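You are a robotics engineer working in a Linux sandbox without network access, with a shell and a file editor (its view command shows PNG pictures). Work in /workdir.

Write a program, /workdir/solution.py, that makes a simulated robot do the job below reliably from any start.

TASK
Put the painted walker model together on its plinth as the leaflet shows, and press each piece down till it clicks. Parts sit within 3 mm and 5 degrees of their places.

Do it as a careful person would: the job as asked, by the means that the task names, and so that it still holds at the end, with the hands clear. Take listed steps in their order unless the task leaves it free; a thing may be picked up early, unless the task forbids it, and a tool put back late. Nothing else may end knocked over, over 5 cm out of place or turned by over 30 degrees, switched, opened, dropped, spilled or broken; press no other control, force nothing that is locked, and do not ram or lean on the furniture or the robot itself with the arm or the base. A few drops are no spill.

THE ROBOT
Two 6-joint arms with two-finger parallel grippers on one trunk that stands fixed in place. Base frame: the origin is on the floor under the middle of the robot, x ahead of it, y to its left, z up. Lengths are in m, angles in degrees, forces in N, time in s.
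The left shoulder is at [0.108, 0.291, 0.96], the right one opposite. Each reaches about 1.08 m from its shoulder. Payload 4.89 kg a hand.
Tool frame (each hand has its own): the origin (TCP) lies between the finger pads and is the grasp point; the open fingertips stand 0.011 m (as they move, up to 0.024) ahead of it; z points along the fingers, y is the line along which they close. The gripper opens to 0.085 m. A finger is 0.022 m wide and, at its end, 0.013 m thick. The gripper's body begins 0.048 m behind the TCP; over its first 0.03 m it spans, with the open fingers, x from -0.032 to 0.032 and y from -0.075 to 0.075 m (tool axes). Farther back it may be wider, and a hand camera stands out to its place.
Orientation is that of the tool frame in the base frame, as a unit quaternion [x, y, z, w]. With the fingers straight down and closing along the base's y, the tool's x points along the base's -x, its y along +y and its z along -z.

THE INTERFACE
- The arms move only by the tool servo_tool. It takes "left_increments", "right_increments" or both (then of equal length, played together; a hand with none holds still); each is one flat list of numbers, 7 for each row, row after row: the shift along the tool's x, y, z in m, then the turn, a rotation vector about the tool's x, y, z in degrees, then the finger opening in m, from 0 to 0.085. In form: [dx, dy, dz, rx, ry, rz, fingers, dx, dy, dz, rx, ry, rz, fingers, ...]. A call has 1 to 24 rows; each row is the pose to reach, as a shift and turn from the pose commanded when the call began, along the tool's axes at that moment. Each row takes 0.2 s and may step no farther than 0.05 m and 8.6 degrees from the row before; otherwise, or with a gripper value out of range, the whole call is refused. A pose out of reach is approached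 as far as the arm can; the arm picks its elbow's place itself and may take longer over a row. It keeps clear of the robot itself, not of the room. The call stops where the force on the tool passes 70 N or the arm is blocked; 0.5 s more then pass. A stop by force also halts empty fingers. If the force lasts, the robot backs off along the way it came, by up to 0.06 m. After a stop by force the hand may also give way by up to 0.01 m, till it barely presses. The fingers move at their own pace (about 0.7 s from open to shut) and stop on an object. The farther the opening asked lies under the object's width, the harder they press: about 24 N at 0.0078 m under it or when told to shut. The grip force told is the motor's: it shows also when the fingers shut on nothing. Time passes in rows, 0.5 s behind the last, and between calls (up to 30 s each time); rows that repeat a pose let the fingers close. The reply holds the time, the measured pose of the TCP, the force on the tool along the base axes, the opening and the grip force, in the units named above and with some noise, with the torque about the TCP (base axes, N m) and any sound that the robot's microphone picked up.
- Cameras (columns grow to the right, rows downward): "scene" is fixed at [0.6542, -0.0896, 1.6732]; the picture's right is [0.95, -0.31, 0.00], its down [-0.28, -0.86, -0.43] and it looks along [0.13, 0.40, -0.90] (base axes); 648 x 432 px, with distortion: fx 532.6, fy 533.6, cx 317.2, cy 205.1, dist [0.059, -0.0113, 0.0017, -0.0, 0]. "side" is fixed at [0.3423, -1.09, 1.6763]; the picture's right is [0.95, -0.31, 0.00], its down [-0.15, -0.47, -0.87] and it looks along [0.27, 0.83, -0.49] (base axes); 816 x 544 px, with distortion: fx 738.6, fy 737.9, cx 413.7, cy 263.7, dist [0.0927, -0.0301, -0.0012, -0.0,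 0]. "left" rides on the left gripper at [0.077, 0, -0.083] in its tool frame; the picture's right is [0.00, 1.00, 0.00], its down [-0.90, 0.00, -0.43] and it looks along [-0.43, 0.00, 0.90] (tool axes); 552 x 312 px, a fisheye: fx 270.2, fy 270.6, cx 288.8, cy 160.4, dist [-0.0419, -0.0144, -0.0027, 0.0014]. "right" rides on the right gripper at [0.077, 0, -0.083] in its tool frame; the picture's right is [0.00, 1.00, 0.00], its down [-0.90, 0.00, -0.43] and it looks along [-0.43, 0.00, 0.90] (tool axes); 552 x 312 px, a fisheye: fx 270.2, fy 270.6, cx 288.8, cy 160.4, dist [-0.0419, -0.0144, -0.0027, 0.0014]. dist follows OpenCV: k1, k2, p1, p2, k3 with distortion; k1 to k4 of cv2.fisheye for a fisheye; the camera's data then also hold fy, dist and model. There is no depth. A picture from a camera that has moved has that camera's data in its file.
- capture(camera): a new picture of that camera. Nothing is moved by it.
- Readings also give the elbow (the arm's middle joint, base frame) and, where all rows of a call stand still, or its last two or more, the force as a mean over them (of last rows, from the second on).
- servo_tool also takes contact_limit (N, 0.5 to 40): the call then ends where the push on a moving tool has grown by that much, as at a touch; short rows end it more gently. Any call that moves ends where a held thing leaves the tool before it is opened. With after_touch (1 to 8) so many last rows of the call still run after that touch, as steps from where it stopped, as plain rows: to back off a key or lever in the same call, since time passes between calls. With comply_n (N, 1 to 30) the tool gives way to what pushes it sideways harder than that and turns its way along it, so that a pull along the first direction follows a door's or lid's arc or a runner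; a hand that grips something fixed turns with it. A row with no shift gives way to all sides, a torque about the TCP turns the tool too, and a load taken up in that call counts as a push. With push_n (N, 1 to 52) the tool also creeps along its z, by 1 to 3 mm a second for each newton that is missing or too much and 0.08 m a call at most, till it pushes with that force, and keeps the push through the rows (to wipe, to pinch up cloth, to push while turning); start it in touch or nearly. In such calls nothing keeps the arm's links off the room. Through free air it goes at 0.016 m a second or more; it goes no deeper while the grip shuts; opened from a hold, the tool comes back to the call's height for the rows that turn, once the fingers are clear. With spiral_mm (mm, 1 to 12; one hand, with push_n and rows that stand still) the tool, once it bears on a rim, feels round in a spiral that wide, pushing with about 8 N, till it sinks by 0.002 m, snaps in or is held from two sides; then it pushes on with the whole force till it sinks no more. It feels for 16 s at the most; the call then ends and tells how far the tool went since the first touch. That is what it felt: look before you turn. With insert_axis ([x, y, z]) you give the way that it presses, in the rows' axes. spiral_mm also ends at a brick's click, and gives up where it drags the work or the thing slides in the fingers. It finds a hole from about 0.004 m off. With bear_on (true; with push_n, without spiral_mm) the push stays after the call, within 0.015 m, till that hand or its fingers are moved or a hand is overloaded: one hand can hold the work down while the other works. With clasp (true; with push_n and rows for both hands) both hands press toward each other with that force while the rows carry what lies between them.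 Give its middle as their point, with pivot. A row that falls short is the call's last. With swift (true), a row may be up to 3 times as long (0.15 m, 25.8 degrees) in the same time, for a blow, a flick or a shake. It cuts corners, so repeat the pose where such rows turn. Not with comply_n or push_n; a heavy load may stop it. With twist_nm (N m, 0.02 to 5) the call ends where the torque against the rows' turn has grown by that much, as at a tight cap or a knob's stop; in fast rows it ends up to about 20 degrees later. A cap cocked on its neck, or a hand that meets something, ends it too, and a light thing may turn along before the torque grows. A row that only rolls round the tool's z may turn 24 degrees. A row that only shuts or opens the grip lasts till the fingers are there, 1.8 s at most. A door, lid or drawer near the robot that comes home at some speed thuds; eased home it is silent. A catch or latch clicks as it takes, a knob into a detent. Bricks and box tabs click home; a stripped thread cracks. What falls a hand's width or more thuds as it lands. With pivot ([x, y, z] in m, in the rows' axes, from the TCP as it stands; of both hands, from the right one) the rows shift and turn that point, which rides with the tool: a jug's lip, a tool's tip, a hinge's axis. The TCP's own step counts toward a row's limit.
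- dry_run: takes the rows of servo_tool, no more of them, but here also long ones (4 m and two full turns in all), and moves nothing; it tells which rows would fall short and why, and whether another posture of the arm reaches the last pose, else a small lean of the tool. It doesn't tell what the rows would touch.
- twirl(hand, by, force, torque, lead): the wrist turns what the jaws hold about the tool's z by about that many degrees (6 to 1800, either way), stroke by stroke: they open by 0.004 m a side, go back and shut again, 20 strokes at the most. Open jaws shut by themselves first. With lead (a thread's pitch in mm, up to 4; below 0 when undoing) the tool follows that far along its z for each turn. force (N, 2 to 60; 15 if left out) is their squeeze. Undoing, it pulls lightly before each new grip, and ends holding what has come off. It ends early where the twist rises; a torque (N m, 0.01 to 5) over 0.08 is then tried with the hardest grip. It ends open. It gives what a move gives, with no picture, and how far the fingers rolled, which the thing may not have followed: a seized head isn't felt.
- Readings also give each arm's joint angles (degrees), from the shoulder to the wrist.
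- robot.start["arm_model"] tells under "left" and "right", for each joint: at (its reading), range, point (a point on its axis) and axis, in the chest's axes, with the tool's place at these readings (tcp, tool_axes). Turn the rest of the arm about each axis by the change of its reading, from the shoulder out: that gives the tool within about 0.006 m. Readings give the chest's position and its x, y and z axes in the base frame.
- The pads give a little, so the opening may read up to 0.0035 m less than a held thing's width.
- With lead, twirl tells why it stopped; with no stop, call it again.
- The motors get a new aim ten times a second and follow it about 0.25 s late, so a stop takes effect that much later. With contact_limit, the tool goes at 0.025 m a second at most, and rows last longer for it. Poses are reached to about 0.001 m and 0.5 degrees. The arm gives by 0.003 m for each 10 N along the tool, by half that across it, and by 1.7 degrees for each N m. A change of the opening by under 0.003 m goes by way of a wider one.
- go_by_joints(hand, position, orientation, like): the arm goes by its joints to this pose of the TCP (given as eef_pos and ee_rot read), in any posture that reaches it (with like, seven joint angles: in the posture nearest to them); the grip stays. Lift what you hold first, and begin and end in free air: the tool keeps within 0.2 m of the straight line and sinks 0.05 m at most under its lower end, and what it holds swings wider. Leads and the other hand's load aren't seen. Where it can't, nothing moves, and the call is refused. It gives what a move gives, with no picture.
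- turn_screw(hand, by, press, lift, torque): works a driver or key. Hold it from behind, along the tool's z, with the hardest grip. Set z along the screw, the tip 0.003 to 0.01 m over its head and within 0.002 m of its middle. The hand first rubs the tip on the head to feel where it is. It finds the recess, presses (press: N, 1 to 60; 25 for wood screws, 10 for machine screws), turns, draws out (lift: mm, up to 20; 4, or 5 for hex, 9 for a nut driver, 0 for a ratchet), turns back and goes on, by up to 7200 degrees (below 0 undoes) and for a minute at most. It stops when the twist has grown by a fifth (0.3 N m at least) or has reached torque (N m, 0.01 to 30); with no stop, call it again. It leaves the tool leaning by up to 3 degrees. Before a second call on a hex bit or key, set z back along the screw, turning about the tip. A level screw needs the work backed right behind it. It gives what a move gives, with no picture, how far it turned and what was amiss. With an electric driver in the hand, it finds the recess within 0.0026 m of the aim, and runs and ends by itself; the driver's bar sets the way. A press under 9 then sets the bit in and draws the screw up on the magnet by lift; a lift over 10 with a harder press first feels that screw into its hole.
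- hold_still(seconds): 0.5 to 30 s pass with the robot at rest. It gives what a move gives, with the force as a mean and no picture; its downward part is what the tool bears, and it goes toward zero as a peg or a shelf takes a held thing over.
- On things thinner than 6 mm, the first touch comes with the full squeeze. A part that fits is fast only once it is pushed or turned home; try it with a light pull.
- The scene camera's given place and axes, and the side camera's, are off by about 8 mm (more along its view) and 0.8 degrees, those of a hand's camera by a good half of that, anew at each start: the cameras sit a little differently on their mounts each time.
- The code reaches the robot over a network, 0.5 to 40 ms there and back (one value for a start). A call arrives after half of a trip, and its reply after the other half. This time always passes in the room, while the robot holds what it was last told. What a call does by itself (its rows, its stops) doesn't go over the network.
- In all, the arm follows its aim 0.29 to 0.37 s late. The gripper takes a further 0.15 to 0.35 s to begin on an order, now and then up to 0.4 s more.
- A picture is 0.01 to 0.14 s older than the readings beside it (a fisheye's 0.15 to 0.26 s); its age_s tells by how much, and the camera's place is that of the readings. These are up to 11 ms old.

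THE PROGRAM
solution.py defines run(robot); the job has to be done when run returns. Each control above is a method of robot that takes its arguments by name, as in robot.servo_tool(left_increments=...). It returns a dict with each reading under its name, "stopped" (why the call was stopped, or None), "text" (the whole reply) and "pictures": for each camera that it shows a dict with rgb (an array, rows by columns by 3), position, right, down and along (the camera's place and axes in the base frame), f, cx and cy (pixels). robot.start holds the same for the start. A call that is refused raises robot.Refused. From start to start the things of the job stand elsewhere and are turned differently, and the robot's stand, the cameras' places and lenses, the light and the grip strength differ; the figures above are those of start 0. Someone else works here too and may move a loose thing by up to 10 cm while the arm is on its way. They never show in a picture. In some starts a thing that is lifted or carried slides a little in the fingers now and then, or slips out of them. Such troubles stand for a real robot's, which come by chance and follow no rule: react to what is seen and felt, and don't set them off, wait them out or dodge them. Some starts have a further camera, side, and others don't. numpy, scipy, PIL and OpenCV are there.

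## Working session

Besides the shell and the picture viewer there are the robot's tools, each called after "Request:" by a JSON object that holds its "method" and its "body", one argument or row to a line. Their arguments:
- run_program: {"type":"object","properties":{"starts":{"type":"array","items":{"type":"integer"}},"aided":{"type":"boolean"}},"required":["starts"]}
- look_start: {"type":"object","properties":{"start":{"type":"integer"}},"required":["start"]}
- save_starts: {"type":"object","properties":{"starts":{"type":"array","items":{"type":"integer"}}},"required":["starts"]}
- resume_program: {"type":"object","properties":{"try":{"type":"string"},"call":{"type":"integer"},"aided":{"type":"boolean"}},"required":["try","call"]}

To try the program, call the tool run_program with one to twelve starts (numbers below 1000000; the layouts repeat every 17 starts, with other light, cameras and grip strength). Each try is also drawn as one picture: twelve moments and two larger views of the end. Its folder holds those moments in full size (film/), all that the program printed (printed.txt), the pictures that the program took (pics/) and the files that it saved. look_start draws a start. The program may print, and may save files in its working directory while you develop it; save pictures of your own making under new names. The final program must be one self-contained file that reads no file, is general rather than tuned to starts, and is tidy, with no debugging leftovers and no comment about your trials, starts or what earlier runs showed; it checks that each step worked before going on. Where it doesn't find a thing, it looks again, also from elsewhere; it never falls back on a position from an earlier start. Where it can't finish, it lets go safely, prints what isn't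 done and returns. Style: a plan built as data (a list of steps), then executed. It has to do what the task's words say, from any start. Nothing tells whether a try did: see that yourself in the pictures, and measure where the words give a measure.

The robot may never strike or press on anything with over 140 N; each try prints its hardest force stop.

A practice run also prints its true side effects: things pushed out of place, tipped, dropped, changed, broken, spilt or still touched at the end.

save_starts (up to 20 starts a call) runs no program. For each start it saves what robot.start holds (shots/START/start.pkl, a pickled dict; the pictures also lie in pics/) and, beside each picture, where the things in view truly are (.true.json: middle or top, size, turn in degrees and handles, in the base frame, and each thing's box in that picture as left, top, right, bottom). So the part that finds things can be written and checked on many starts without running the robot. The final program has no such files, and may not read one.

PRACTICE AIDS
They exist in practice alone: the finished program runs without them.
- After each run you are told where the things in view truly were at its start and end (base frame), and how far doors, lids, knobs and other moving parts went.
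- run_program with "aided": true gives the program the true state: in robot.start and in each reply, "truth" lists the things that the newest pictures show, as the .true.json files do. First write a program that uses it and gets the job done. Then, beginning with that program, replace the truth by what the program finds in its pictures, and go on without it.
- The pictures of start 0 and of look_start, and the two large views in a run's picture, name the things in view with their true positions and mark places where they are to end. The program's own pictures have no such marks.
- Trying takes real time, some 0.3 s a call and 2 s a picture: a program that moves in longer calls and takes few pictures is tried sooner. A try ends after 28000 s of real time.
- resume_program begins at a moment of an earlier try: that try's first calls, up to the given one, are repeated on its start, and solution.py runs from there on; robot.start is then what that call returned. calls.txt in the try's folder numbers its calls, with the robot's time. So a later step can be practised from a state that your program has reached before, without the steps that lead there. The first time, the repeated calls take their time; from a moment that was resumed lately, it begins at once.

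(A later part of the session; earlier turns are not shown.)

```bash
cd /workdir && cat src/90_job.py
```

```text
# --------------------------------------------------------------------------------------
# The job
# --------------------------------------------------------------------------------------

PLINTH_TOUR = (0, 5, 220), (-50, 45, 190), (-100, 25, 220), (-150, 5, 190), (50, 25, 190), (100, 10, 220), (150, 35, 190)
TABLE_TOUR = (-230, 0), (-230, 210), (-20, 230), (170, 210), (170, 0), (-20, 80)
NUDGES = [(0, 0), (0, 0), (1.2, 0), (-1.2, 0), (0, 1.2), (0, -1.2), (1.2, 1.2), (-1.2, -1.2), (1.2, -1.2), (-1.2, 1.2)]


class Stuck(Exception):
    """A step can't be done."""


def share_out(sightings, pieces):
    """Give each piece the best sighting of its kind that no better one overlaps. Also tells
    which sightings leave a doubt: weak ones, and those that have a close rival."""
    chosen, doubtful = {}, []
    ranking = sorted(sightings, key=lambda sighting: -sighting.rating)
    for sighting in ranking:
        waiting = [piece for piece in pieces if piece.kind is sighting.kind and piece not in chosen]
        if waiting and not any(sighting.overlaps(other.kind.shape, other.pose) for other in chosen.values()):
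            chosen[waiting[0]] = sighting
    for best in chosen.values():
        rivals = [rival for rival in ranking
                  if rival.kind is best.kind and rival.rating > best.rating - 0.12 and rival not in chosen.values()
                  and not rival.agrees(best.pose, 6, 20)
                  and not any(rival.overlaps(other.kind.shape, other.pose) for other in chosen.values() if other is not best)]
        if rivals or best.rating < 0.42:
            doubtful += [best, *rivals[:1]]
    return chosen, doubtful


class Job:
    def __init__(self, robot):
        self.robot, self.room = robot, Room()
        self.arms = [Arm(robot, side) for side in ("left", "right")]

    @property
    def fitter(self):
        return self.arms[0]

    # Moving and looking

    def park(self, arm):
        home = pose(arm.shoulder + (390, 30 * arm.sign, 140)) @ DOWN
        if norm(arm.tool[:3, 3] - home[:3, 3]) > 20:
            arm.move(arm.within_reach(raised(arm.tool, max(home[2, 3] - 80 - arm.tool[2, 3], 0))), home)

    def go(self, arm, goal, load=None):
        """Travel through free air, with the other arm out of the way. Tells why it stopped, if it did."""
        self.park(self.arms[arm is self.fitter])
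        return arm.move(*self.room.route(arm, goal, load), rest=2)

    def look_at(self, arm, point, distance, heading=0, slant=15):
        points = self.room.points()
        hand = whole_hand(int(max(arm.opening, 0)))
        for T in arm.vantages(point, distance, heading, slant):
            if apply(T, hand.corners)[:, 2].min() > self.room.level + 50 and not len(Room.gaps(hand, T, points, 20)):
                self.go(arm, T)
                return arm.look()
        return self.look_at(arm, point, distance + 40, heading, slant) if distance < 700 else arm.look()

    # Finding things

    def spot_plinth(self, pictures):
        """Where the room's cameras seem to show the plinth, the likeliest first."""
        sightings = []
        for view in (View(pictures[name]) for name in ("scene", "side") if name in pictures):
            guesses = Overview([view], pose((700, 0, 740)), (400, 800), 4).guesses(PLINTH.shape, UPRIGHT, 360, 3)
            sightings += [Sighting(PLINTH, T).examine([view], [], (6, 6, 20, 0.01, 0.01, 5)) for _, T in guesses]
        return sorted(sightings, key=lambda sighting: -sighting.rating)[:3]

    def confirm_plinth(self, rough):
        """Look at the plinth from close by, with the arm that reaches it best."""
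        self.room.plinth = rough.pose
        self.arms.sort(key=lambda arm: -arm.posture(arm.facing(rough.middle))[0])
        view = self.look_at(self.fitter, rough.middle, 230, 0, 5)
        sightings = [Sighting(PLINTH, T).examine([view], [], (6, 6, 10, 0.01, 0.01, 5))
                     for level in (-15, 0, 15)
                     for _, T in Overview([view], raised(rough.pose, level), (160, 160), 3).guesses(PLINTH.shape, UPRIGHT, 360, 2)]
        best = max(sightings, key=lambda sighting: sighting.rating, default=rough)
        #@ LOG('plinth', rough=rough.pose, pose=best.pose, rating=best.rating)
        if best is rough or best.rating < 0.4:
            return False
        self.room.plinth = best.pose
        self.fitter.balance = white_balance([view], best.pose)
        return True

    def tour(self, arm):
        centre = apply(self.room.plinth, SAND * Z)
        return ([self.look_at(arm, centre, distance, heading, slant) for heading, slant, distance in PLINTH_TOUR]
                + [self.look_at(arm, apply(self.room.plinth, (x, y, 20)), 260) for x, y in TABLE_TOUR])

    def survey(self):
        """Find the plinth, true the fitting hand's camera on it, and find all the parts."""
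        room, pictures = self.room, self.robot.start["pictures"]
        for _ in range(3):
            if any(map(self.confirm_plinth, self.spot_plinth(pictures))):
                views = self.tour(self.fitter)
                correction = calibrate(views, room.plinth)
                if correction is not None:
                    break
            for arm in self.arms:
                self.park(arm)
            pictures = {name: self.robot.capture(camera=name)["pictures"][name]
                        for name in ("scene", "side") if name in pictures}
        else:
            raise Stuck("the plinth was not found")
        self.fitter.mount = correction[:6]
        room.plinth = align(PLINTH.shape, raised(room.plinth, correction[6]), views[:len(PLINTH_TOUR)], [], ON_TABLE,
                            reaches=(10, 7, 4, 3, 2, 2))
        #@ LOG('calibrated', correction=correction, plinth=room.plinth, side=self.fitter.side, balance=self.fitter.balance)
        site, half_size = room.plinth @ pose((0, 110, 0)), (410, 270)
        self.identify(room.pieces, views, site, half_size)
        room.add_clutter(clutter_in(views, site, half_size))
        room.table = ConvexHull(room.points()[:, :2]).equations

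    def identify(self, pieces, views, site, half_size):
        """Find these pieces in the views, with closer looks where there is a doubt."""
        overview, known, sightings = Overview(views, site, half_size), self.room.things(), []
        for kind in dict.fromkeys(piece.kind for piece in pieces):
            guesses = overview.guesses(kind.shape, UPRIGHT, kind.period, 8)
            likely = [Sighting(kind, T) for score, T in guesses if score > 0.25 * guesses[0][0]]
            sightings += [sighting.examine(views, known) for sighting in likely
                          if not any(sighting.overlaps(*thing) for thing in known)]
        for heading in (0, 100, -100):
            looked = []
            for point in (sighting.middle for sighting in share_out(sightings, pieces)[1]):
                if all(norm(point - other) > 40 for other in looked):
                    looked.append(point)
                    views.append(self.look_at(self.fitter, point, 180, heading, 30))
            for sighting in sightings:
                if any(norm(sighting.middle - point) < 60 for point in looked):
                    sighting.examine(views, known)
            #@ LOG('looked', n=len(looked))
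        for piece, sighting in share_out(sightings, pieces)[0].items():
            #@ LOG('found', name=piece.kind.name, pose=sighting.pose, rating=sighting.rating, rivals=sorted([(s.rating, s.pose) for s in sightings if s.kind is piece.kind], key=lambda r: -r[0])[:4])
            if sighting.rating > 0.3:
                piece.pose, piece.rating = sighting.pose, sighting.rating

    def search(self, piece, near):
        """Look for a lost piece around a point, then all over the table."""
        room = self.room
        if near is not None:
            near = np.r_[near[:2], room.level]
            views = [self.look_at(self.fitter, near, 270, heading, slant) for heading, slant in ((0, 0), (-90, 25), (90, 25))]
            self.identify([piece], views, pose(near), (140, 140))
        if piece.pose is None:
            views = [self.look_at(self.fitter, apply(room.plinth, (x, y, 0)), 280)
                     for x, y in ((-360, 0), (-360, 210), *TABLE_TOUR, (0, -60), (320, 100))]
            self.identify([piece], views, room.plinth @ pose((0, 110, 0)), (480, 270))
        if piece.pose is None:
            raise Stuck(f"the {piece.kind.name} was not found")

    # Handling

    def pick_up(self, piece, grasp):
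        """Take the piece; gives its pose in the tool's frame, or None if it wasn't there to take."""
        arm, shape, others = grasp.arm, piece.kind.shape, self.room.things(but=piece)
        hold = inv(grasp.take) @ piece.pose
        arm.opening = grasp.opening
        self.go(arm, arm.within_reach(backed(grasp.take, 65)))
        sighting = Sighting(piece.kind, piece.pose).examine([arm.look()], others)
        #@ LOG('pregrasp', name=piece.kind.name, was=piece.pose, pose=sighting.pose, rating=sighting.rating, expected=piece.rating, cost=grasp.cost, take=grasp.take, opening=grasp.opening, side=arm.side)
        there = sighting.agrees(piece.pose, 3, 7) and sighting.rating > 0.6 * piece.rating
        piece.pose = None
        if not there:
            return None
        take = sighting.pose @ inv(hold)
        if not arm.move(take, pace=5, rest=1, contact_limit=8):
            arm.settle(take, 1)
            arm.set_fingers(0)
            #@ LOG('closed', width=arm.width, expected=grasp.width, tool=arm.tool, take=take, force=arm.force)
            if abs(arm.width - grasp.width) < 4:
                held = align(shape, arm.tool @ inv(arm.tool) @ sighting.pose, [arm.look()], others, (2, 2, 0.2, 0.5, 0.5, 3))
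                #@ LOG('inhand', hold=inv(arm.tool) @ held, planned=hold)
                return inv(arm.tool) @ held
            arm.set_fingers(grasp.opening)
        arm.move(backed(take, 65), pace=15)
        return None

    def set_down(self, piece, arm, hold, goal, release):
        leave = goal @ inv(hold)
        arm.move(raised(leave, 4), pace=5, contact_limit=3) or arm.move(raised(leave, -3), pace=1, contact_limit=3)
        #@ LOG('setdown', tool=arm.tool, leave=leave, force=arm.force)
        self.let_go(arm, release)
        piece.pose = goal

    def let_go(self, arm, release):
        arm.move(pose(arm.force * (0.15, 0.15, 0.3)) @ arm.tool)
        arm.set_fingers(release)
        #@ LOG('released', tool=arm.tool, force=arm.force)
        arm.move(backed(arm.tool, 30), pace=10)
        arm.move(backed(arm.tool, 35), rest=2)

    def press_home(self, arm, leave):
        """Lower the part onto its stud and press till it clicks; where it stands on the rim, try beside."""
        for nudge in NUDGES:
            aim = leave @ pose((*nudge, 0))
            above = raised(aim, STUD + 1.5)
            arm.move(above, pace=6, rest=1)
            arm.settle(above, 0.45)
            #@ LOG('above', tool=arm.tool, leave=leave, nudge=nudge)
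            arm.sounds = ""
            arm.move(raised(aim, -3), pace=1, contact_limit=6)
            #@ LOG('touch', tool=arm.tool, leave=leave, force=arm.force, sounds=arm.sounds, width=arm.width)
            if "snap" not in arm.sounds and arm.tool[2, 3] - leave[2, 3] < 4:
                arm.move(raised(arm.tool, -6), pace=1, contact_limit=12)
                #@ LOG('press', tool=arm.tool, leave=leave, force=arm.force, sounds=arm.sounds, width=arm.width)
            if "snap" in arm.sounds:
                return True
        return False

    def handle(self, piece, grasp, final):
        """Move a piece once, to its seat or to a free spot."""
        room, arm, shape = self.room, grasp.arm, piece.kind.shape
        origin = piece.pose
        goal = grasp.leave @ inv(grasp.take) @ origin
        hold = self.pick_up(piece, grasp)
        if hold is None:
            return self.search(piece, origin[:3, 3])
        stopped = self.go(arm, raised(goal, 28) @ inv(hold), (shape, hold))
        #@ LOG('carried', stopped=stopped, width=arm.width, tool=arm.tool, sounds=arm.sounds)
        if stopped or arm.width < grasp.width - 5:
            arm.set_fingers(50)
            return self.search(piece, arm.tool[:3, 3])
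        view = arm.look()
        held = align(shape, arm.tool @ hold, [view], room.things(), (2, 0.5, 0.3, 1, 3, 2), arm.tool)
        plinth = align(PLINTH.shape, room.plinth, [view], [(shape, held)] + room.things()[1:], (2, 2, 0.01, 0.01, 0.01, 1))
        #@ LOG('hover', hold=inv(arm.tool) @ held, before=hold, plinth=plinth, was=room.plinth, rating=rate(shape, held, [view], room.things()), final=final)
        hold = inv(arm.tool) @ held
        if not final:
            return self.set_down(piece, arm, hold, goal, grasp.release)
        goal, room.plinth = plinth @ inv(room.plinth) @ goal, plinth
        if self.press_home(arm, goal @ inv(hold)):
            self.let_go(arm, grasp.release)
            piece.fitted = True
            view = arm.look()
            #@ seen = align(shape, goal, [view], room.things(but=piece), (2, 2, 0.3, 1, 1, 3)); LOG('fitted', name=piece.kind.name, goal=goal, seen=seen, rating=rate(shape, seen, [view], room.things(but=piece)))
        else:
            raise Stuck("no click " + piece.kind.name)
            self.go(arm, raised(origin, 28) @ inv(hold), (shape, hold))
            self.set_down(piece, arm, hold, origin, grasp.opening)

    def bring_near(self, piece):
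        """Put a piece that can't go straight to its seat on a spot from where it can."""
        for _ in range(4):
            if piece.pose is None:
                self.search(piece, None)
            if self.room.fitting(self.fitter, piece, piece.pose):
                return
            grasp = self.room.shifting(self.arms, piece)
            if grasp is None:
                break
            self.handle(piece, grasp, final=False)
        raise Stuck(f"the {piece.kind.name} can't be reached")

    def fit(self, piece):
        for _ in range(3):
            self.bring_near(piece)
            self.handle(piece, self.room.fitting(self.fitter, piece, piece.pose), final=True)
            if piece.fitted:
                return
        raise Stuck(f"the {piece.kind.name} did not click home")


def run(robot):
    job = Job(robot)
    #@ globals()['JOB'] = job
    plan = [(job.survey,)] + [(job.fit, piece) for piece in job.room.pieces]
    try:
        for action, *arguments in plan:
            action(*arguments)
    except Stuck as reason:
        print("Not done:", reason)
    for arm in job.arms:
        job.park(arm)
```

```bash
cd /workdir && cat dev/lib.py dev/ev.py dev/hov.py dev/rec_tail.py dev/build.py; ls runs/011_start0 runs/011_start0/pics | head -40
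```

```text
import glob, pickle, os, sys, time, json
_src = ''.join(open(f).read() for f in sorted(glob.glob('/workdir/src/[0-9]*.py')))
open('/tmp/built.py', 'w').write(_src)
sys.path.insert(0, '/tmp')
from built import *
np.set_printoptions(precision=2, suppress=True, linewidth=200)
def load(folder):
    log = pickle.load(open(folder + '/log.pkl', 'rb'))
    files = sorted(glob.glob(folder + '/pics/*.png'), key=lambda f: int(os.path.basename(f).split('_')[0]))
    rest = [f for f in files if not os.path.basename(f).startswith('000_')]
    for name, kw, o in log:
        for cam, p in o.get('pictures', {}).items():
            f = f'{folder}/pics/000_{cam}.png' if name == 'start' else rest.pop(0)
            assert cam in f, (cam, f)
            p['file'] = f
    return log
def pic(p):
    if 'rgb' not in p: p['rgb'] = np.ascontiguousarray(cv2.imread(p['file'])[..., ::-1])
    return p
def tool_of(o, side): return pose(1000 * np.array(o[side + '_eef_pos']), Rotation.from_quat(o[side + '_ee_rot']).as_matrix())
def survey(st):
    log = load(f'/workdir/runs/{"008" if st < 12 else "009"}_start{st}')
    V = []; last = None
    for name, kw, o in log:
        if name == 'capture':
            cam = kw['camera']; p = pic(o['pictures'][cam])
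            if cam == 'scene': V.append(View(p)); continue
            M = inv(tool_of(log[0][2], cam)) @ camera_pose(log[0][2]['pictures'][cam])
            tool = pose(tool_of(last, cam)[:3, 3], (camera_pose(p) @ inv(M))[:3, :3])
            V.append(View(p, tool @ M, (gripper(85), tool)))
        else: last = o
    return log[0][2], V[0], V[1:]
NAMES = {'walker plinth': (plinth(), 0), 'red leg': (leg('red'), 3), 'yellow leg': (leg('yellow'), 3), 'hip block': (hip(), 0), 'green torso': (torso(), .3),
  'cream cockpit': (cockpit(), -.6), 'black engine': (engine(), 0), 'copper exhaust pipe': (pipe(), 0), 'drill arm': (arm(-1), 21.6), 'claw arm': (arm(1), 21.3),
  'red shoulder dome': (dome('red'), 0), 'yellow shoulder dome': (dome('yellow'), 0), 'white signal pod': (pod(), 0), 'radar dish': (dish(), 0)}
SH = {k: Shape(v[0]) for k, v in NAMES.items()}
def true_things(truth):
    return [(t['name'], pose(1000 * np.array(t['centre']) * [1, 1, 0] + 740 * Z) @ turn(t['yaw'] * Z) @ pose(NAMES[t['name']][1] * Y)) for t in truth if t['name'] in NAMES]
def draw(v, things, k=2, mask=False, col=(255, 0, 255)):
    im = cv2.resize(v.rgb[..., ::-1], None, fx=k, fy=k, interpolation=cv2.INTER_CUBIC)
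    if mask:
        m = cv2.resize(v.free, None, fx=k, fy=k, interpolation=cv2.INTER_NEAREST) == 0
        im[m] = im[m] * 0.7 + (60, 30, 0)
    for s, T in things:
        P = edges_in(v, s, T, [t for t in things if t[1] is not T])[0]
        for u in (v.project(P) + .5) * k - .5 if len(P) else []: cv2.circle(im, tuple((u * 8).round().astype(int)), 6, col, -1, cv2.LINE_AA, 3)
    return im
def sheet(ims, w, f='/workdir/v/a.png'):
    ims = list(ims)
    while len(ims) % w: ims.append(np.zeros_like(ims[0]))
    cv2.imwrite(f, np.vstack([np.hstack(ims[i:i + w]) for i in range(0, len(ims), w)]))
def views_of(folder):
    """{log index: View} for the hand pictures of a job run, with its calibration"""
    log = load(folder); E = pickle.load(open(folder + '/events.pkl', 'rb')); V = {}; last = log[0][2]
    cal = {d['side']: d for w, i, d in E if w == 'calibrated'}
    for i, (name, kw, o) in enumerate(log):
        if name == 'capture' and kw['camera'] in ('left', 'right'):
            cam = kw['camera']; V[i] = (o['pictures'][cam], cam, last)
        elif name != 'capture' and 'text' in o: last = o
    def get(i):
        p, cam, last = V[max(k for k in V if k <= i)]; pic(p)
        M = inv(tool_of(log[0][2], cam)) @ camera_pose(log[0][2]['pictures'][cam])
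        tool = pose(tool_of(last, cam)[:3, 3], (camera_pose(p) @ inv(M))[:3, :3])
        v = View(p, tool @ M, (gripper(int(np.clip(1000 * last[cam + '_grip_width'], 0, 85))), tool), cal[cam]['balance'] if cam in cal else 1)
        if cam in cal: v.remount(cal[cam]['correction'])
        v.tool = tool
        return v
    return log, E, get
from lib import *
def rel(A,B):
    t=untwist(inv(A)@B);return '['+' '.join('%.1f'%v for v in t[:3])+' |'+' '.join('%.1f'%v for v in t[3:])+']'
def f3(v): return '('+' '.join('%.1f'%x for x in v)+')'
def show(folder,only=None,lo=0,hi=1e9):
    E=pickle.load(open(folder+'/events.pkl','rb'));P=np.eye(4)
    for w,i,d in E:
        if w=='calibrated':P=d['plinth']
        if w=='hover' and d['final']:P=d['plinth']
        R=pose(rotation=P[:3,:3])
        inP=lambda T,U:f3(P[:3,:3].T@(T-U)[:3,3])
        if w=='plinth': s='%.2f rough %s'%(d['rating'],rel(d['pose'],d['rough']))
        elif w=='calibrated': s='%s %s %s %s'%(d['side'],d['correction'],d['plinth'][:3,3],d['balance'])
        elif w=='found': s='%s %.2f %s'%(d['name'],d['rating'],['%.2f@%.0f'%(r,norm((T-d['pose'])[:3,3])) for r,T in d['rivals']])
        elif w=='pregrasp': s='%s %s r %.2f/%.2f cost %.1f open %.0f lean %.0f'%(d['name'],rel(d['was'],d['pose']),d['rating'],d['expected'],d['cost'],d['opening'],angle(d['take'][:3,2],-Z))
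        elif w=='closed': s='w %.1f/%.1f %s F%s'%(d['width'],d['expected'],rel(d['take'],d['tool']),f3(d['force']))
        elif w=='inhand': s=rel(inv(d['planned']),inv(d['hold']))
        elif w=='hover': s='hold %s plinth %s r %.2f'%(rel(inv(d['before']),inv(d['hold'])),rel(d['was'],d['plinth']),d['rating'])
        elif w=='above': s='%s nudge %s'%(inP(d['tool'],d['leave']),d['nudge'])
        elif w in('touch','press'): s='%s F%s w%.1f %s'%(inP(d['tool'],d['leave']),f3(P[:3,:3].T@d['force']),d['width'],d['sounds'])
        elif w=='fitted': s='%s %s r %.2f'%(d['name'],rel(d['goal'],d['seen']),d['rating'])
        else: s=' '.join('%s=%s'%(k,f3(v) if getattr(v,'shape',0)==(3,) else f3(v[:3,3]) if getattr(v,'shape',0)==(4,4) else '%.2f'%v if isinstance(v,float) else v) for k,v in d.items() if k!='cpu')
        if (not only or w in only) and lo<=i<=hi: print(i,w,s)
if __name__=='__main__':
    a=sys.argv;show('/workdir/runs/'+a[1],a[2].split(',') if len(a)>2 and a[2] else None,*map(int,a[3:]))
from lib import *
KINDS={k.name:k for k,_ in LEAFLET}
def crop(v,things,k=3,box=(170,90,400,312)):
    im=draw(v,things,k);return im[box[1]*k:box[3]*k,box[0]*k:box[2]*k]
if __name__=='__main__':
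    ims=[]
    for a in sys.argv[1:]:
        run,at=a.split(':');at=int(at)
        log,E,get=views_of('/workdir/runs/'+run);name=None
        for w,i,d in E:
            if w=='pregrasp': name=d['name']
            if w=='inhand': first=(i,d)
            if w=='hover' and i>=at:
                for j,e in(first,(i,d)):
                    v=get(j);ims.append(crop(v,[(KINDS[name].shape,v.tool@e['hold'])]+([(PLINTH.shape,d['plinth'])] if j==i else []),2,(130,30,440,312)))
                break
    sheet(ims,2 if len(ims)<6 else 4)


class _Rec:
    def __init__(s, robot):
        s._r = robot; s.start = robot.start; s.Refused = robot.Refused; s.log = [('start', {}, s._slim(robot.start))]
    def _slim(s, o):
        o = dict(o)
        if 'pictures' in o: o['pictures'] = {k: {a: b for a, b in v.items() if a != 'rgb'} for k, v in o['pictures'].items()}
        return o
    def __getattr__(s, name):
        def f(**kw):
            try: o = getattr(s._r, name)(**kw)
            except s.Refused as e:
                s.log.append((name, kw, {'refused': str(e)})); raise
            s.log.append((name, kw, s._slim(o))); return o
        return f
_run = run
EVENTS = []
def LOG(what, **data):
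    import time
    EVENTS.append((what, len(_R.log) - 1, dict(data, cpu=time.process_time())))
def run(robot):
    import pickle, traceback
    global _R
    r = _R = _Rec(robot)
    try: _run(r)
    except Exception: print(traceback.format_exc()[-900:])
    pickle.dump(r.log, open('log.pkl', 'wb'))
    pickle.dump(EVENTS, open('events.pkl', 'wb'))
import glob, re, sys
src = ''.join(open(f).read() for f in sorted(glob.glob('/workdir/src/[0-9]*.py')))
if 'final' in sys.argv:
    src = re.sub(r'(?m)^ *#@.*\n', '', src)
else:
    src = re.sub(r'(?m)^( *)#@ ', r'\1', src) + open('/workdir/dev/rec_tail.py').read()
    for extra in sys.argv[1:]: src += open(extra).read()
compile(src, 'solution.py', 'exec')
open('/workdir/solution.py', 'w').write(src)
print(src.count('\n'), 'lines')
runs/011_start0:
calls.txt
events.pkl
film
film.png
log.pkl
pics
printed.txt
solution.py

runs/011_start0/pics:
000_left.json
000_left.png
000_right.json
000_right.png
000_scene.json
000_scene.png
000_side.json
000_side.png
004_left.json
004_left.png
007_left.json
007_left.png
009_left.json
009_left.png
012_left.json
012_left.png
014_left.json
014_left.png
018_left.json
018_left.png
021_left.json
021_left.png
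023_left.json
023_left.png
027_left.json
027_left.png
029_left.json
029_left.png
032_left.json
```

```bash
cd /workdir && cat dev/t_plan.py dev/t_plinth.py; python3 dev/ev.py 011_start11 2>&1 | head -150
```

```text
from lib import *
D=pickle.load(open('/workdir/dev/survey_fit.pkl','rb'))
KN={'red leg':RED_LEG,'yellow leg':YELLOW_LEG,'hip block':HIP,'green torso':TORSO,'cream cockpit':COCKPIT,'black engine':ENGINE,'copper exhaust pipe':PIPE,'drill arm':DRILL_ARM,'claw arm':CLAW_ARM,'red shoulder dome':RED_DOME,'yellow shoulder dome':YELLOW_DOME,'white signal pod':POD,'radar dish':DISH}
class Fake: pass
def setup(st):
    m,F,told,g=D[st];s0,sc,V=survey(st)
    for v in V: v.remount(m);v.balance=g
    r=Fake();r.start=s0;job=Job(r);room=job.room;room.plinth=F[0][1]
    for n,T in F[1:]:
        next(p for p in room.pieces if p.kind is KN[n] and p.pose is None).pose=T
    job.arms.sort(key=lambda arm:-arm.posture(arm.facing(room.plinth[:3,3]))[0])
    room.add_clutter(clutter_in(V,room.plinth@pose((0,110,0)),(410,270)))
    room.table=ConvexHull(room.points()[:,:2]).equations
    return job,V
def f(st):
    job,V=setup(st);room=job.room;t0=time.time();out=[]
    lean=lambda T:round(angle(T[:3,2],-Z))
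    for p in room.pieces:
        g=room.fitting(job.fitter,p,p.pose);s=p.kind.name[:2]+p.kind.name.split()[-1][:2]
        if not g:
            h=room.shifting(job.arms,p)
            if not h: out.append(s+':FAIL');p.fitted=True;continue
            s+='[%s%d c%.0f r%.0f]'%(h.arm.side[0],lean(h.take),h.cost,h.arm.posture(h.take)[0])
            p.pose=h.leave@inv(h.take)@p.pose;g=room.fitting(job.fitter,p,p.pose)
        out.append(s+':%.0f'%g.cost+('L' if lean(g.take) else '')+('w%.0f'%g.width if g.width!=p.kind.grips[0].width else ''))
        p.fitted=True
    return '%d %s %.0fs'%(st,' '.join(out),time.time()-t0)
if __name__=='__main__':
    from multiprocessing import Pool
    for l in Pool(2).imap(f,[int(a) for a in sys.argv[1:]] or range(17)): print(l)
from lib import *
D=pickle.load(open('/workdir/dev/survey_fit.pkl','rb'))
UP=Rest(np.eye(4));S=SH['walker plinth']
for st in range(17):
    s0,sc,V=survey(st);P=D[st][1][0][1]
    cams=[sc,View(pic(s0['pictures']['scene']))]+([View(pic(s0['pictures']['side']))] if 'side' in s0['pictures'] else [])
    line=''
    for v in cams:
        t0=time.time()
        ov=Overview([v],np.array([700,0,740.]),(400,800),4.0)
        G=ov.guesses(S,UP,360,4);R=[]
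        for s,T in G:
            T=align(S,T,[v],[],(6,6,.01,.01,.01,5))
            R.append((rate(S,T,[v],[]),s,norm((T-P)[:2,3]),abs(bearing((inv(P)@T)[:3,0]))))
        R.sort(reverse=True)
        line+=' | %.2f %.3f d%3.0f a%3.0f; %.2f d%3.0f a%3.0f'%(*R[0],R[1][0],*R[1][2:])
    print(st,line,'%.1fs'%(time.time()-t0))
3 plinth 0.79 rough [-9.8 0.7 18.4 |-0.0 -0.0 -0.4]
31 calibrated left [ 3.1  -1.32 -1.35 -0.04 -0.28 -0.13  0.07] [712.41 200.22 740.86] [1.01 1.   1.  ]
35 looked n=2
37 looked n=1
40 looked n=1
40 found engine 0.75 ['0.75@0', '0.36@13', '0.31@636', '0.31@110']
40 found red dome 0.73 ['0.73@0', '0.48@489', '0.45@474', '0.44@476']
40 found cockpit 0.67 ['0.67@0', '0.56@0', '0.46@0', '0.46@0']
40 found torso 0.67 ['0.67@0', '0.53@0']
40 found yellow dome 0.65 ['0.65@0', '0.39@264']
40 found hip block 0.65 ['0.65@0', '0.29@19', '0.27@20', '0.25@123']
40 found claw arm 0.58 ['0.58@0', '0.26@8', '0.16@482', '0.12@132']
40 found signal pod 0.58 ['0.58@0', '0.27@418', '0.17@372', '0.16@373']
40 found radar dish 0.55 ['0.55@0', '0.30@173', '0.25@441', '0.22@167']
40 found yellow leg 0.54 ['0.54@0', '0.37@0', '0.21@343', '0.19@339']
40 found exhaust pipe 0.54 ['0.54@0', '0.47@66', '0.16@324', '0.11@212']
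40 found exhaust pipe 0.47 ['0.54@66', '0.47@0', '0.16@329', '0.11@276']
40 found drill arm 0.43 ['0.43@0', '0.39@482', '0.35@480', '0.32@482']
40 found red leg 0.42 ['0.42@0', '0.34@358', '0.25@358', '0.20@3']
42 pregrasp red leg [-0.1 0.1 0.0 |-0.0 -0.0 0.3] r 0.49/0.42 cost 0.2 open 36 lean 0
44 closed w 17.9/18.0 [0.3 -0.6 -0.9 |-0.3 0.1 0.2] F(-0.5 0.4 1.0)
45 inhand [0.4 -0.4 -0.8 |-0.7 -0.1 -0.2]
46 carried stopped=None width=17.90 tool=(712.4 220.5 844.1) sounds=
47 hover hold [-0.1 0.0 0.2 |-0.0 -0.2 -0.6] plinth [-0.1 0.4 0.0 |-0.0 -0.0 0.0] r 0.46
49 above (-0.3 -0.1 8.4) nudge (0, 0)
50 touch (-0.1 -0.5 -0.3) F(0.8 -0.1 0.6) w17.9 heard: snap
52 released tool=(712.2 220.0 814.7) force=(0.9 0.3 1.0)
55 fitted red leg [0.4 -1.0 0.1 |-0.1 -0.3 0.9] r 0.51
57 pregrasp yellow leg [0.5 0.1 0.0 |0.0 -0.0 -0.8] r 0.59/0.54 cost 2.8 open 39 lean 0
59 closed w 20.0/21.2 [0.1 0.1 -0.4 |0.2 0.4 -0.2] F(0.1 -0.5 0.9)
60 inhand [0.6 0.7 -0.4 |0.2 0.3 -0.6]
61 carried stopped=None width=20.00 tool=(710.9 179.0 835.6) sounds=heard: snap
62 hover hold [0.2 -0.0 -0.0 |-0.0 -0.3 -0.0] plinth [-0.1 -1.3 0.0 |-0.0 -0.0 0.1] r 0.40
66 above (-0.3 -0.6 8.3) nudge (0, 0)
67 touch (-0.2 -0.1 -0.0) F(0.2 0.3 2.0) w19.2 heard: snap
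69 released tool=(708.9 179.6 807.5) force=(-0.4 0.4 0.2)
72 fitted yellow leg [0.8 -0.3 0.1 |0.0 -0.2 0.3] r 0.40
74 pregrasp hip block [0.1 0.1 0.0 |-0.0 0.0 -0.0] r 0.72/0.65 cost 2.1 open 32 lean 0
76 closed w 22.2/22.0 [-0.1 -0.2 -0.2 |0.1 0.1 0.1] F(-0.3 0.7 -0.9)
77 inhand [0.2 -0.2 -0.2 |0.1 -0.3 -0.3]
79 carried stopped=None width=22.20 tool=(711.3 201.0 874.4) sounds=heard: snap
80 hover hold [0.0 0.0 0.0 |-0.0 -0.0 0.1] plinth [-0.0 -0.6 0.0 |-0.0 0.0 0.1] r 0.30
84 above (0.4 0.6 9.0) nudge (0, 0)
85 touch (0.1 0.3 0.8) F(-0.2 1.2 -1.7) w22.2 heard: snap
87 released tool=(711.1 200.5 847.3) force=(-0.2 0.3 -0.1)
90 fitted hip block [0.4 0.0 0.1 |-0.0 -0.2 -0.9] r 0.62
92 pregrasp torso [-0.4 0.5 0.0 |0.0 0.0 0.3] r 0.73/0.67 cost 0.8 open 52 lean 0
95 closed w 34.0/33.9 [0.5 0.5 -0.0 |-0.1 -0.3 0.1] F(0.2 0.7 -0.2)
96 inhand [0.6 -0.2 -0.2 |-0.3 0.1 -0.4]
97 carried stopped=None width=34.00 tool=(711.6 200.7 903.9) sounds=heard: snap
98 hover hold [0.0 -0.0 -0.1 |-0.1 0.2 -0.1] plinth [-0.3 -1.2 0.0 |-0.0 -0.0 -0.0] r 0.45
102 above (-0.2 -0.3 9.4) nudge (0, 0)
103 touch (0.4 0.8 1.2) F(-0.2 1.6 -2.1) w34.0 heard: snap
105 released tool=(709.6 201.4 877.3) force=(0.3 0.7 0.9)
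108 fitted torso [-0.5 -0.9 0.3 |-1.0 -0.1 0.4] r 0.68
111 pregrasp engine [0.1 0.1 0.0 |-0.0 -0.0 0.2] r 0.79/0.75 cost 1.1 open 60 lean 0
113 closed w 42.1/42.0 [0.7 0.0 0.1 |0.3 0.0 0.2] F(1.0 0.0 -0.2)
114 inhand [1.2 -0.2 0.1 |0.3 0.1 0.2]
115 carried stopped=None width=42.10 tool=(740.7 200.3 898.4) sounds=heard: snap
116 hover hold [-0.2 0.1 -0.0 |0.1 0.5 0.0] plinth [-0.8 -2.0 0.0 |-0.0 -0.0 0.4] r 0.48
119 above (-0.2 -0.0 9.0) nudge (0, 0)
120 touch (0.1 0.9 2.4) F(-0.1 -0.3 -0.7) w42.1 heard: snap
122 released tool=(738.1 201.6 872.4) force=(-0.3 0.1 -0.5)
125 fitted engine [0.7 1.2 0.2 |0.5 -0.1 -0.2] r 0.84
127 pregrasp cockpit [-0.2 0.1 -0.0 |0.0 0.0 -1.4] r 0.66/0.67 cost 3.5 open 43 lean 0
130 closed w 25.2/25.0 [0.4 -0.1 -0.4 |-0.2 0.3 0.2] F(0.6 -0.1 1.1)
131 inhand [-0.3 -0.3 -0.4 |-0.2 0.4 -1.0]
133 carried stopped=None width=25.20 tool=(676.6 201.2 898.8) sounds=heard: snap
134 hover hold [-0.5 0.1 0.2 |0.1 2.9 0.8] plinth [0.7 -1.0 0.0 |-0.0 -0.0 -0.3] r 0.42
137 above (0.4 -0.0 8.6) nudge (0, 0)
138 touch (-0.3 0.8 2.7) F(0.6 2.4 -0.1) w25.2 heard: snap
140 released tool=(676.5 201.4 873.6) force=(1.0 -0.4 -0.4)
143 fitted cockpit [-0.3 1.0 0.0 |0.6 -0.0 0.2] r 0.44
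145 pregrasp exhaust pipe [-0.3 0.2 -0.0 |-0.0 -0.0 -0.0] r 0.42/0.54 cost 1.2 open 32 lean 0
148 closed w 13.4/13.6 [0.5 -0.5 -0.5 |0.3 -0.1 0.2] F(-0.3 -0.8 -0.3)
149 inhand [0.5 -0.0 -0.5 |0.3 -0.5 -0.0]
150 carried stopped=None width=13.40 tool=(735.1 212.2 933.5) sounds=heard: snap
151 hover hold [-0.0 -0.1 -0.0 |0.0 -0.1 0.0] plinth [-0.2 -1.1 0.0 |0.0 0.0 -0.2] r 0.28
153 above (-0.1 0.1 8.9) nudge (0, 0)
154 touch (-0.1 0.4 3.8) F(-1.5 2.3 1.5) w13.4 heard: snap
156 released tool=(733.7 212.2 908.4) force=(0.5 0.3 0.0)
159 fitted exhaust pipe [-0.3 1.1 -0.0 |0.7 -0.3 -0.1] r 0.42
161 pregrasp exhaust pipe [-0.2 0.1 -0.0 |0.0 0.0 0.9] r 0.48/0.47 cost 6.0 open 32 lean 12
164 closed w 13.4/13.6 [-0.2 0.1 -0.3 |-0.1 -0.0 -0.6] F(0.1 0.3 -0.3)
165 inhand [-0.3 -0.2 -0.3 |-0.1 -0.2 -0.7]
167 carried stopped=None width=13.40 tool=(733.8 187.6 933.0) sounds=heard: snap
168 hover hold [0.0 -0.1 0.0 |-0.0 -0.7 0.2] plinth [-0.2 0.4 0.0 |-0.0 -0.0 -0.1] r 0.27
170 above (-0.1 0.1 8.9) nudge (0, 0)
171 touch (1.0 0.5 3.1) F(-0.4 -0.1 0.7) w13.4 heard: snap
173 released tool=(735.7 184.9 909.5) force=(-0.2 0.7 1.6)
176 fitted exhaust pipe [1.3 0.5 -0.0 |0.8 0.2 0.1] r 0.36
178 pregrasp drill arm [-0.2 0.1 -0.0 |0.0 0.0 -0.4] r 0.49/0.43 cost 1.4 open 38 lean 0
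180 closed w 19.8/19.8 [-0.3 0.3 0.1 |-0.0 -0.1 0.4] F(0.3 0.8 0.0)
181 inhand [-0.4 -0.3 0.2 |-0.2 -0.2 0.2]
183 carried stopped=None width=19.80 tool=(707.1 244.7 907.9) sounds=heard: snap
184 hover hold [-0.2 -0.1 -0.0 |-0.0 0.4 -0.3] plinth [0.2 -0.2 0.0 |0.0 -0.0 0.1] r 0.43
187 above (0.3 -0.1 8.5) nudge (0, 0)
188 touch (0.2 0.6 2.1) F(0.4 0.0 0.5) w19.8 heard: snap
190 released tool=(707.4 245.2 881.3) force=(-0.1 0.4 0.2)
193 fitted drill arm [-1.1 0.6 0.1 |-0.0 0.1 0.9] r 0.65
195 pregrasp claw arm [0.1 0.0 0.0 |-0.0 0.0 0.6] r 0.64/0.58 cost 0.8 open 38 lean 0
198 closed w 19.8/19.8 [0.6 0.2 -0.9 |-0.2 -0.0 -0.1] F(0.5 1.2 -1.1)
199 inhand [0.8 -0.3 -0.8 |-0.1 -0.0 0.2]
201 carried stopped=None width=19.80 tool=(706.2 157.5 907.6) sounds=heard: snap
202 hover hold [-0.2 -0.1 0.1 |-0.0 0.2 0.0] plinth [0.0 0.4 0.0 |-0.0 -0.0 -0.1] r 0.47
206 above (-0.2 0.4 8.0) nudge (0, 0)
207 touch (0.6 0.3 1.7) F(-0.7 1.7 0.2) w19.8 heard: snap
209 released tool=(706.8 156.5 882.0) force=(0.6 0.5 0.6)
212 fitted claw arm [-0.3 0.4 0.2 |0.2 -0.0 0.1] r 0.63
215 pregrasp red dome [-0.2 0.1 0.0 |0.0 0.0 0.4] r 0.75/0.73 cost 0.5 open 46 lean 0
217 closed w 27.8/27.5 [-0.4 -0.3 0.1 |-0.0 0.0 0.1] F(0.5 0.3 -0.9)
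218 inhand [-0.2 -0.2 0.1 |0.0 0.0 0.3]
220 carried stopped=None width=27.80 tool=(706.9 245.2 923.4) sounds=heard: snap
221 hover hold [0.3 0.0 0.0 |-0.0 -0.4 -0.0] plinth [0.1 -0.6 0.0 |0.0 0.0 -0.4] r 0.37
224 above (0.1 0.1 9.1) nudge (0, 0)
225 touch (-0.2 0.6 2.8) F(-0.6 0.4 1.7) w27.8 heard: snap
227 released tool=(707.0 245.3 897.9) force=(0.0 -0.4 0.7)
230 fitted red dome [-0.8 1.2 0.1 |0.0 0.1 -0.0] r 0.65
233 pregrasp yellow dome [0.1 -0.2 -0.0 |-0.0 -0.0 -0.8] r 0.65/0.65 cost 0.4 open 46 lean 0
235 closed w 27.0/27.5 [-0.6 0.3 0.4 |0.0 -0.2 0.1] F(0.2 0.2 0.2)
236 inhand [-0.3 -0.1 0.4 |0.0 -0.2 0.1]
238 carried stopped=None width=27.00 tool=(703.7 156.6 922.1) sounds=heard: snap
239 hover hold [0.4 0.0 0.0 |0.1 -0.6 0.0] plinth [0.1 -0.1 0.0 |0.0 0.0 0.2] r 0.32
243 above (-0.4 0.1 9.3) nudge (0, 0)
244 touch (0.2 0.4 3.0) F(0.9 3.2 1.1) w27.0 heard: snap
246 released tool=(705.0 156.7 897.9) force=(0.2 -0.5 0.0)
249 fitted yellow dome [0.0 1.8 0.1 |0.0 0.1 0.1] r 0.62
252 pregrasp signal pod [0.0 0.2 0.0 |0.0 0.0 0.6] r 0.60/0.58 cost 4.1 open 52 lean 0
254 closed w 33.8/33.9 [-0.5 0.1 -0.1 |0.5 0.1 -0.4] F(-0.1 -0.5 0.4)
255 inhand [-0.3 -0.1 -0.2 |0.5 -0.2 -0.7]
256 carried stopped=None width=33.80 tool=(706.2 199.9 930.2) sounds=heard: snap
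257 hover hold [0.1 0.1 -0.1 |0.2 -0.2 0.2] plinth [0.4 -1.1 0.0 |-0.0 -0.0 -0.3] r 0.44
258 above (0.1 0.2 9.4) nudge (0, 0)
259 touch (-0.6 0.7 2.3) F(-1.0 2.5 0.8) w33.8 heard: snap
261 released tool=(704.9 200.9 904.7) force=(0.3 1.3 0.7)
264 fitted signal pod [-0.2 1.8 0.1 |-0.2 -0.1 -0.1] r 0.66
266 pregrasp radar dish [-0.6 -0.2 -0.0 |-0.0 -0.0 -2.2] r 0.57/0.55 cost 0.1 open 46 lean 0
268 closed w 27.7/27.8 [0.2 -0.4 -0.8 |0.0 0.1 0.1] F(-1.5 0.1 3.0)
269 inhand [-0.1 -0.3 -0.8 |-0.1 0.3 0.6]
270 carried stopped=None width=27.70 tool=(704.8 200.9 947.9) sounds=heard: snap
271 hover hold [-0.3 0.1 0.0 |0.0 0.7 0.2] plinth [0.1 -0.3 0.0 |-0.0 -0.0 -0.0] r 0.36
275 above (-0.4 0.2 9.2) nudge (0, 0)
276 touch (-0.3 1.0 3.3) F(-0.2 0.8 0.8) w27.7 heard: snap
278 released tool=(704.8 200.0 924.0) force=(-0.4 0.5 -0.8)
281 fitted radar dish [0.1 2.9 0.1 |0.5 0.1 0.1] r 0.63
```

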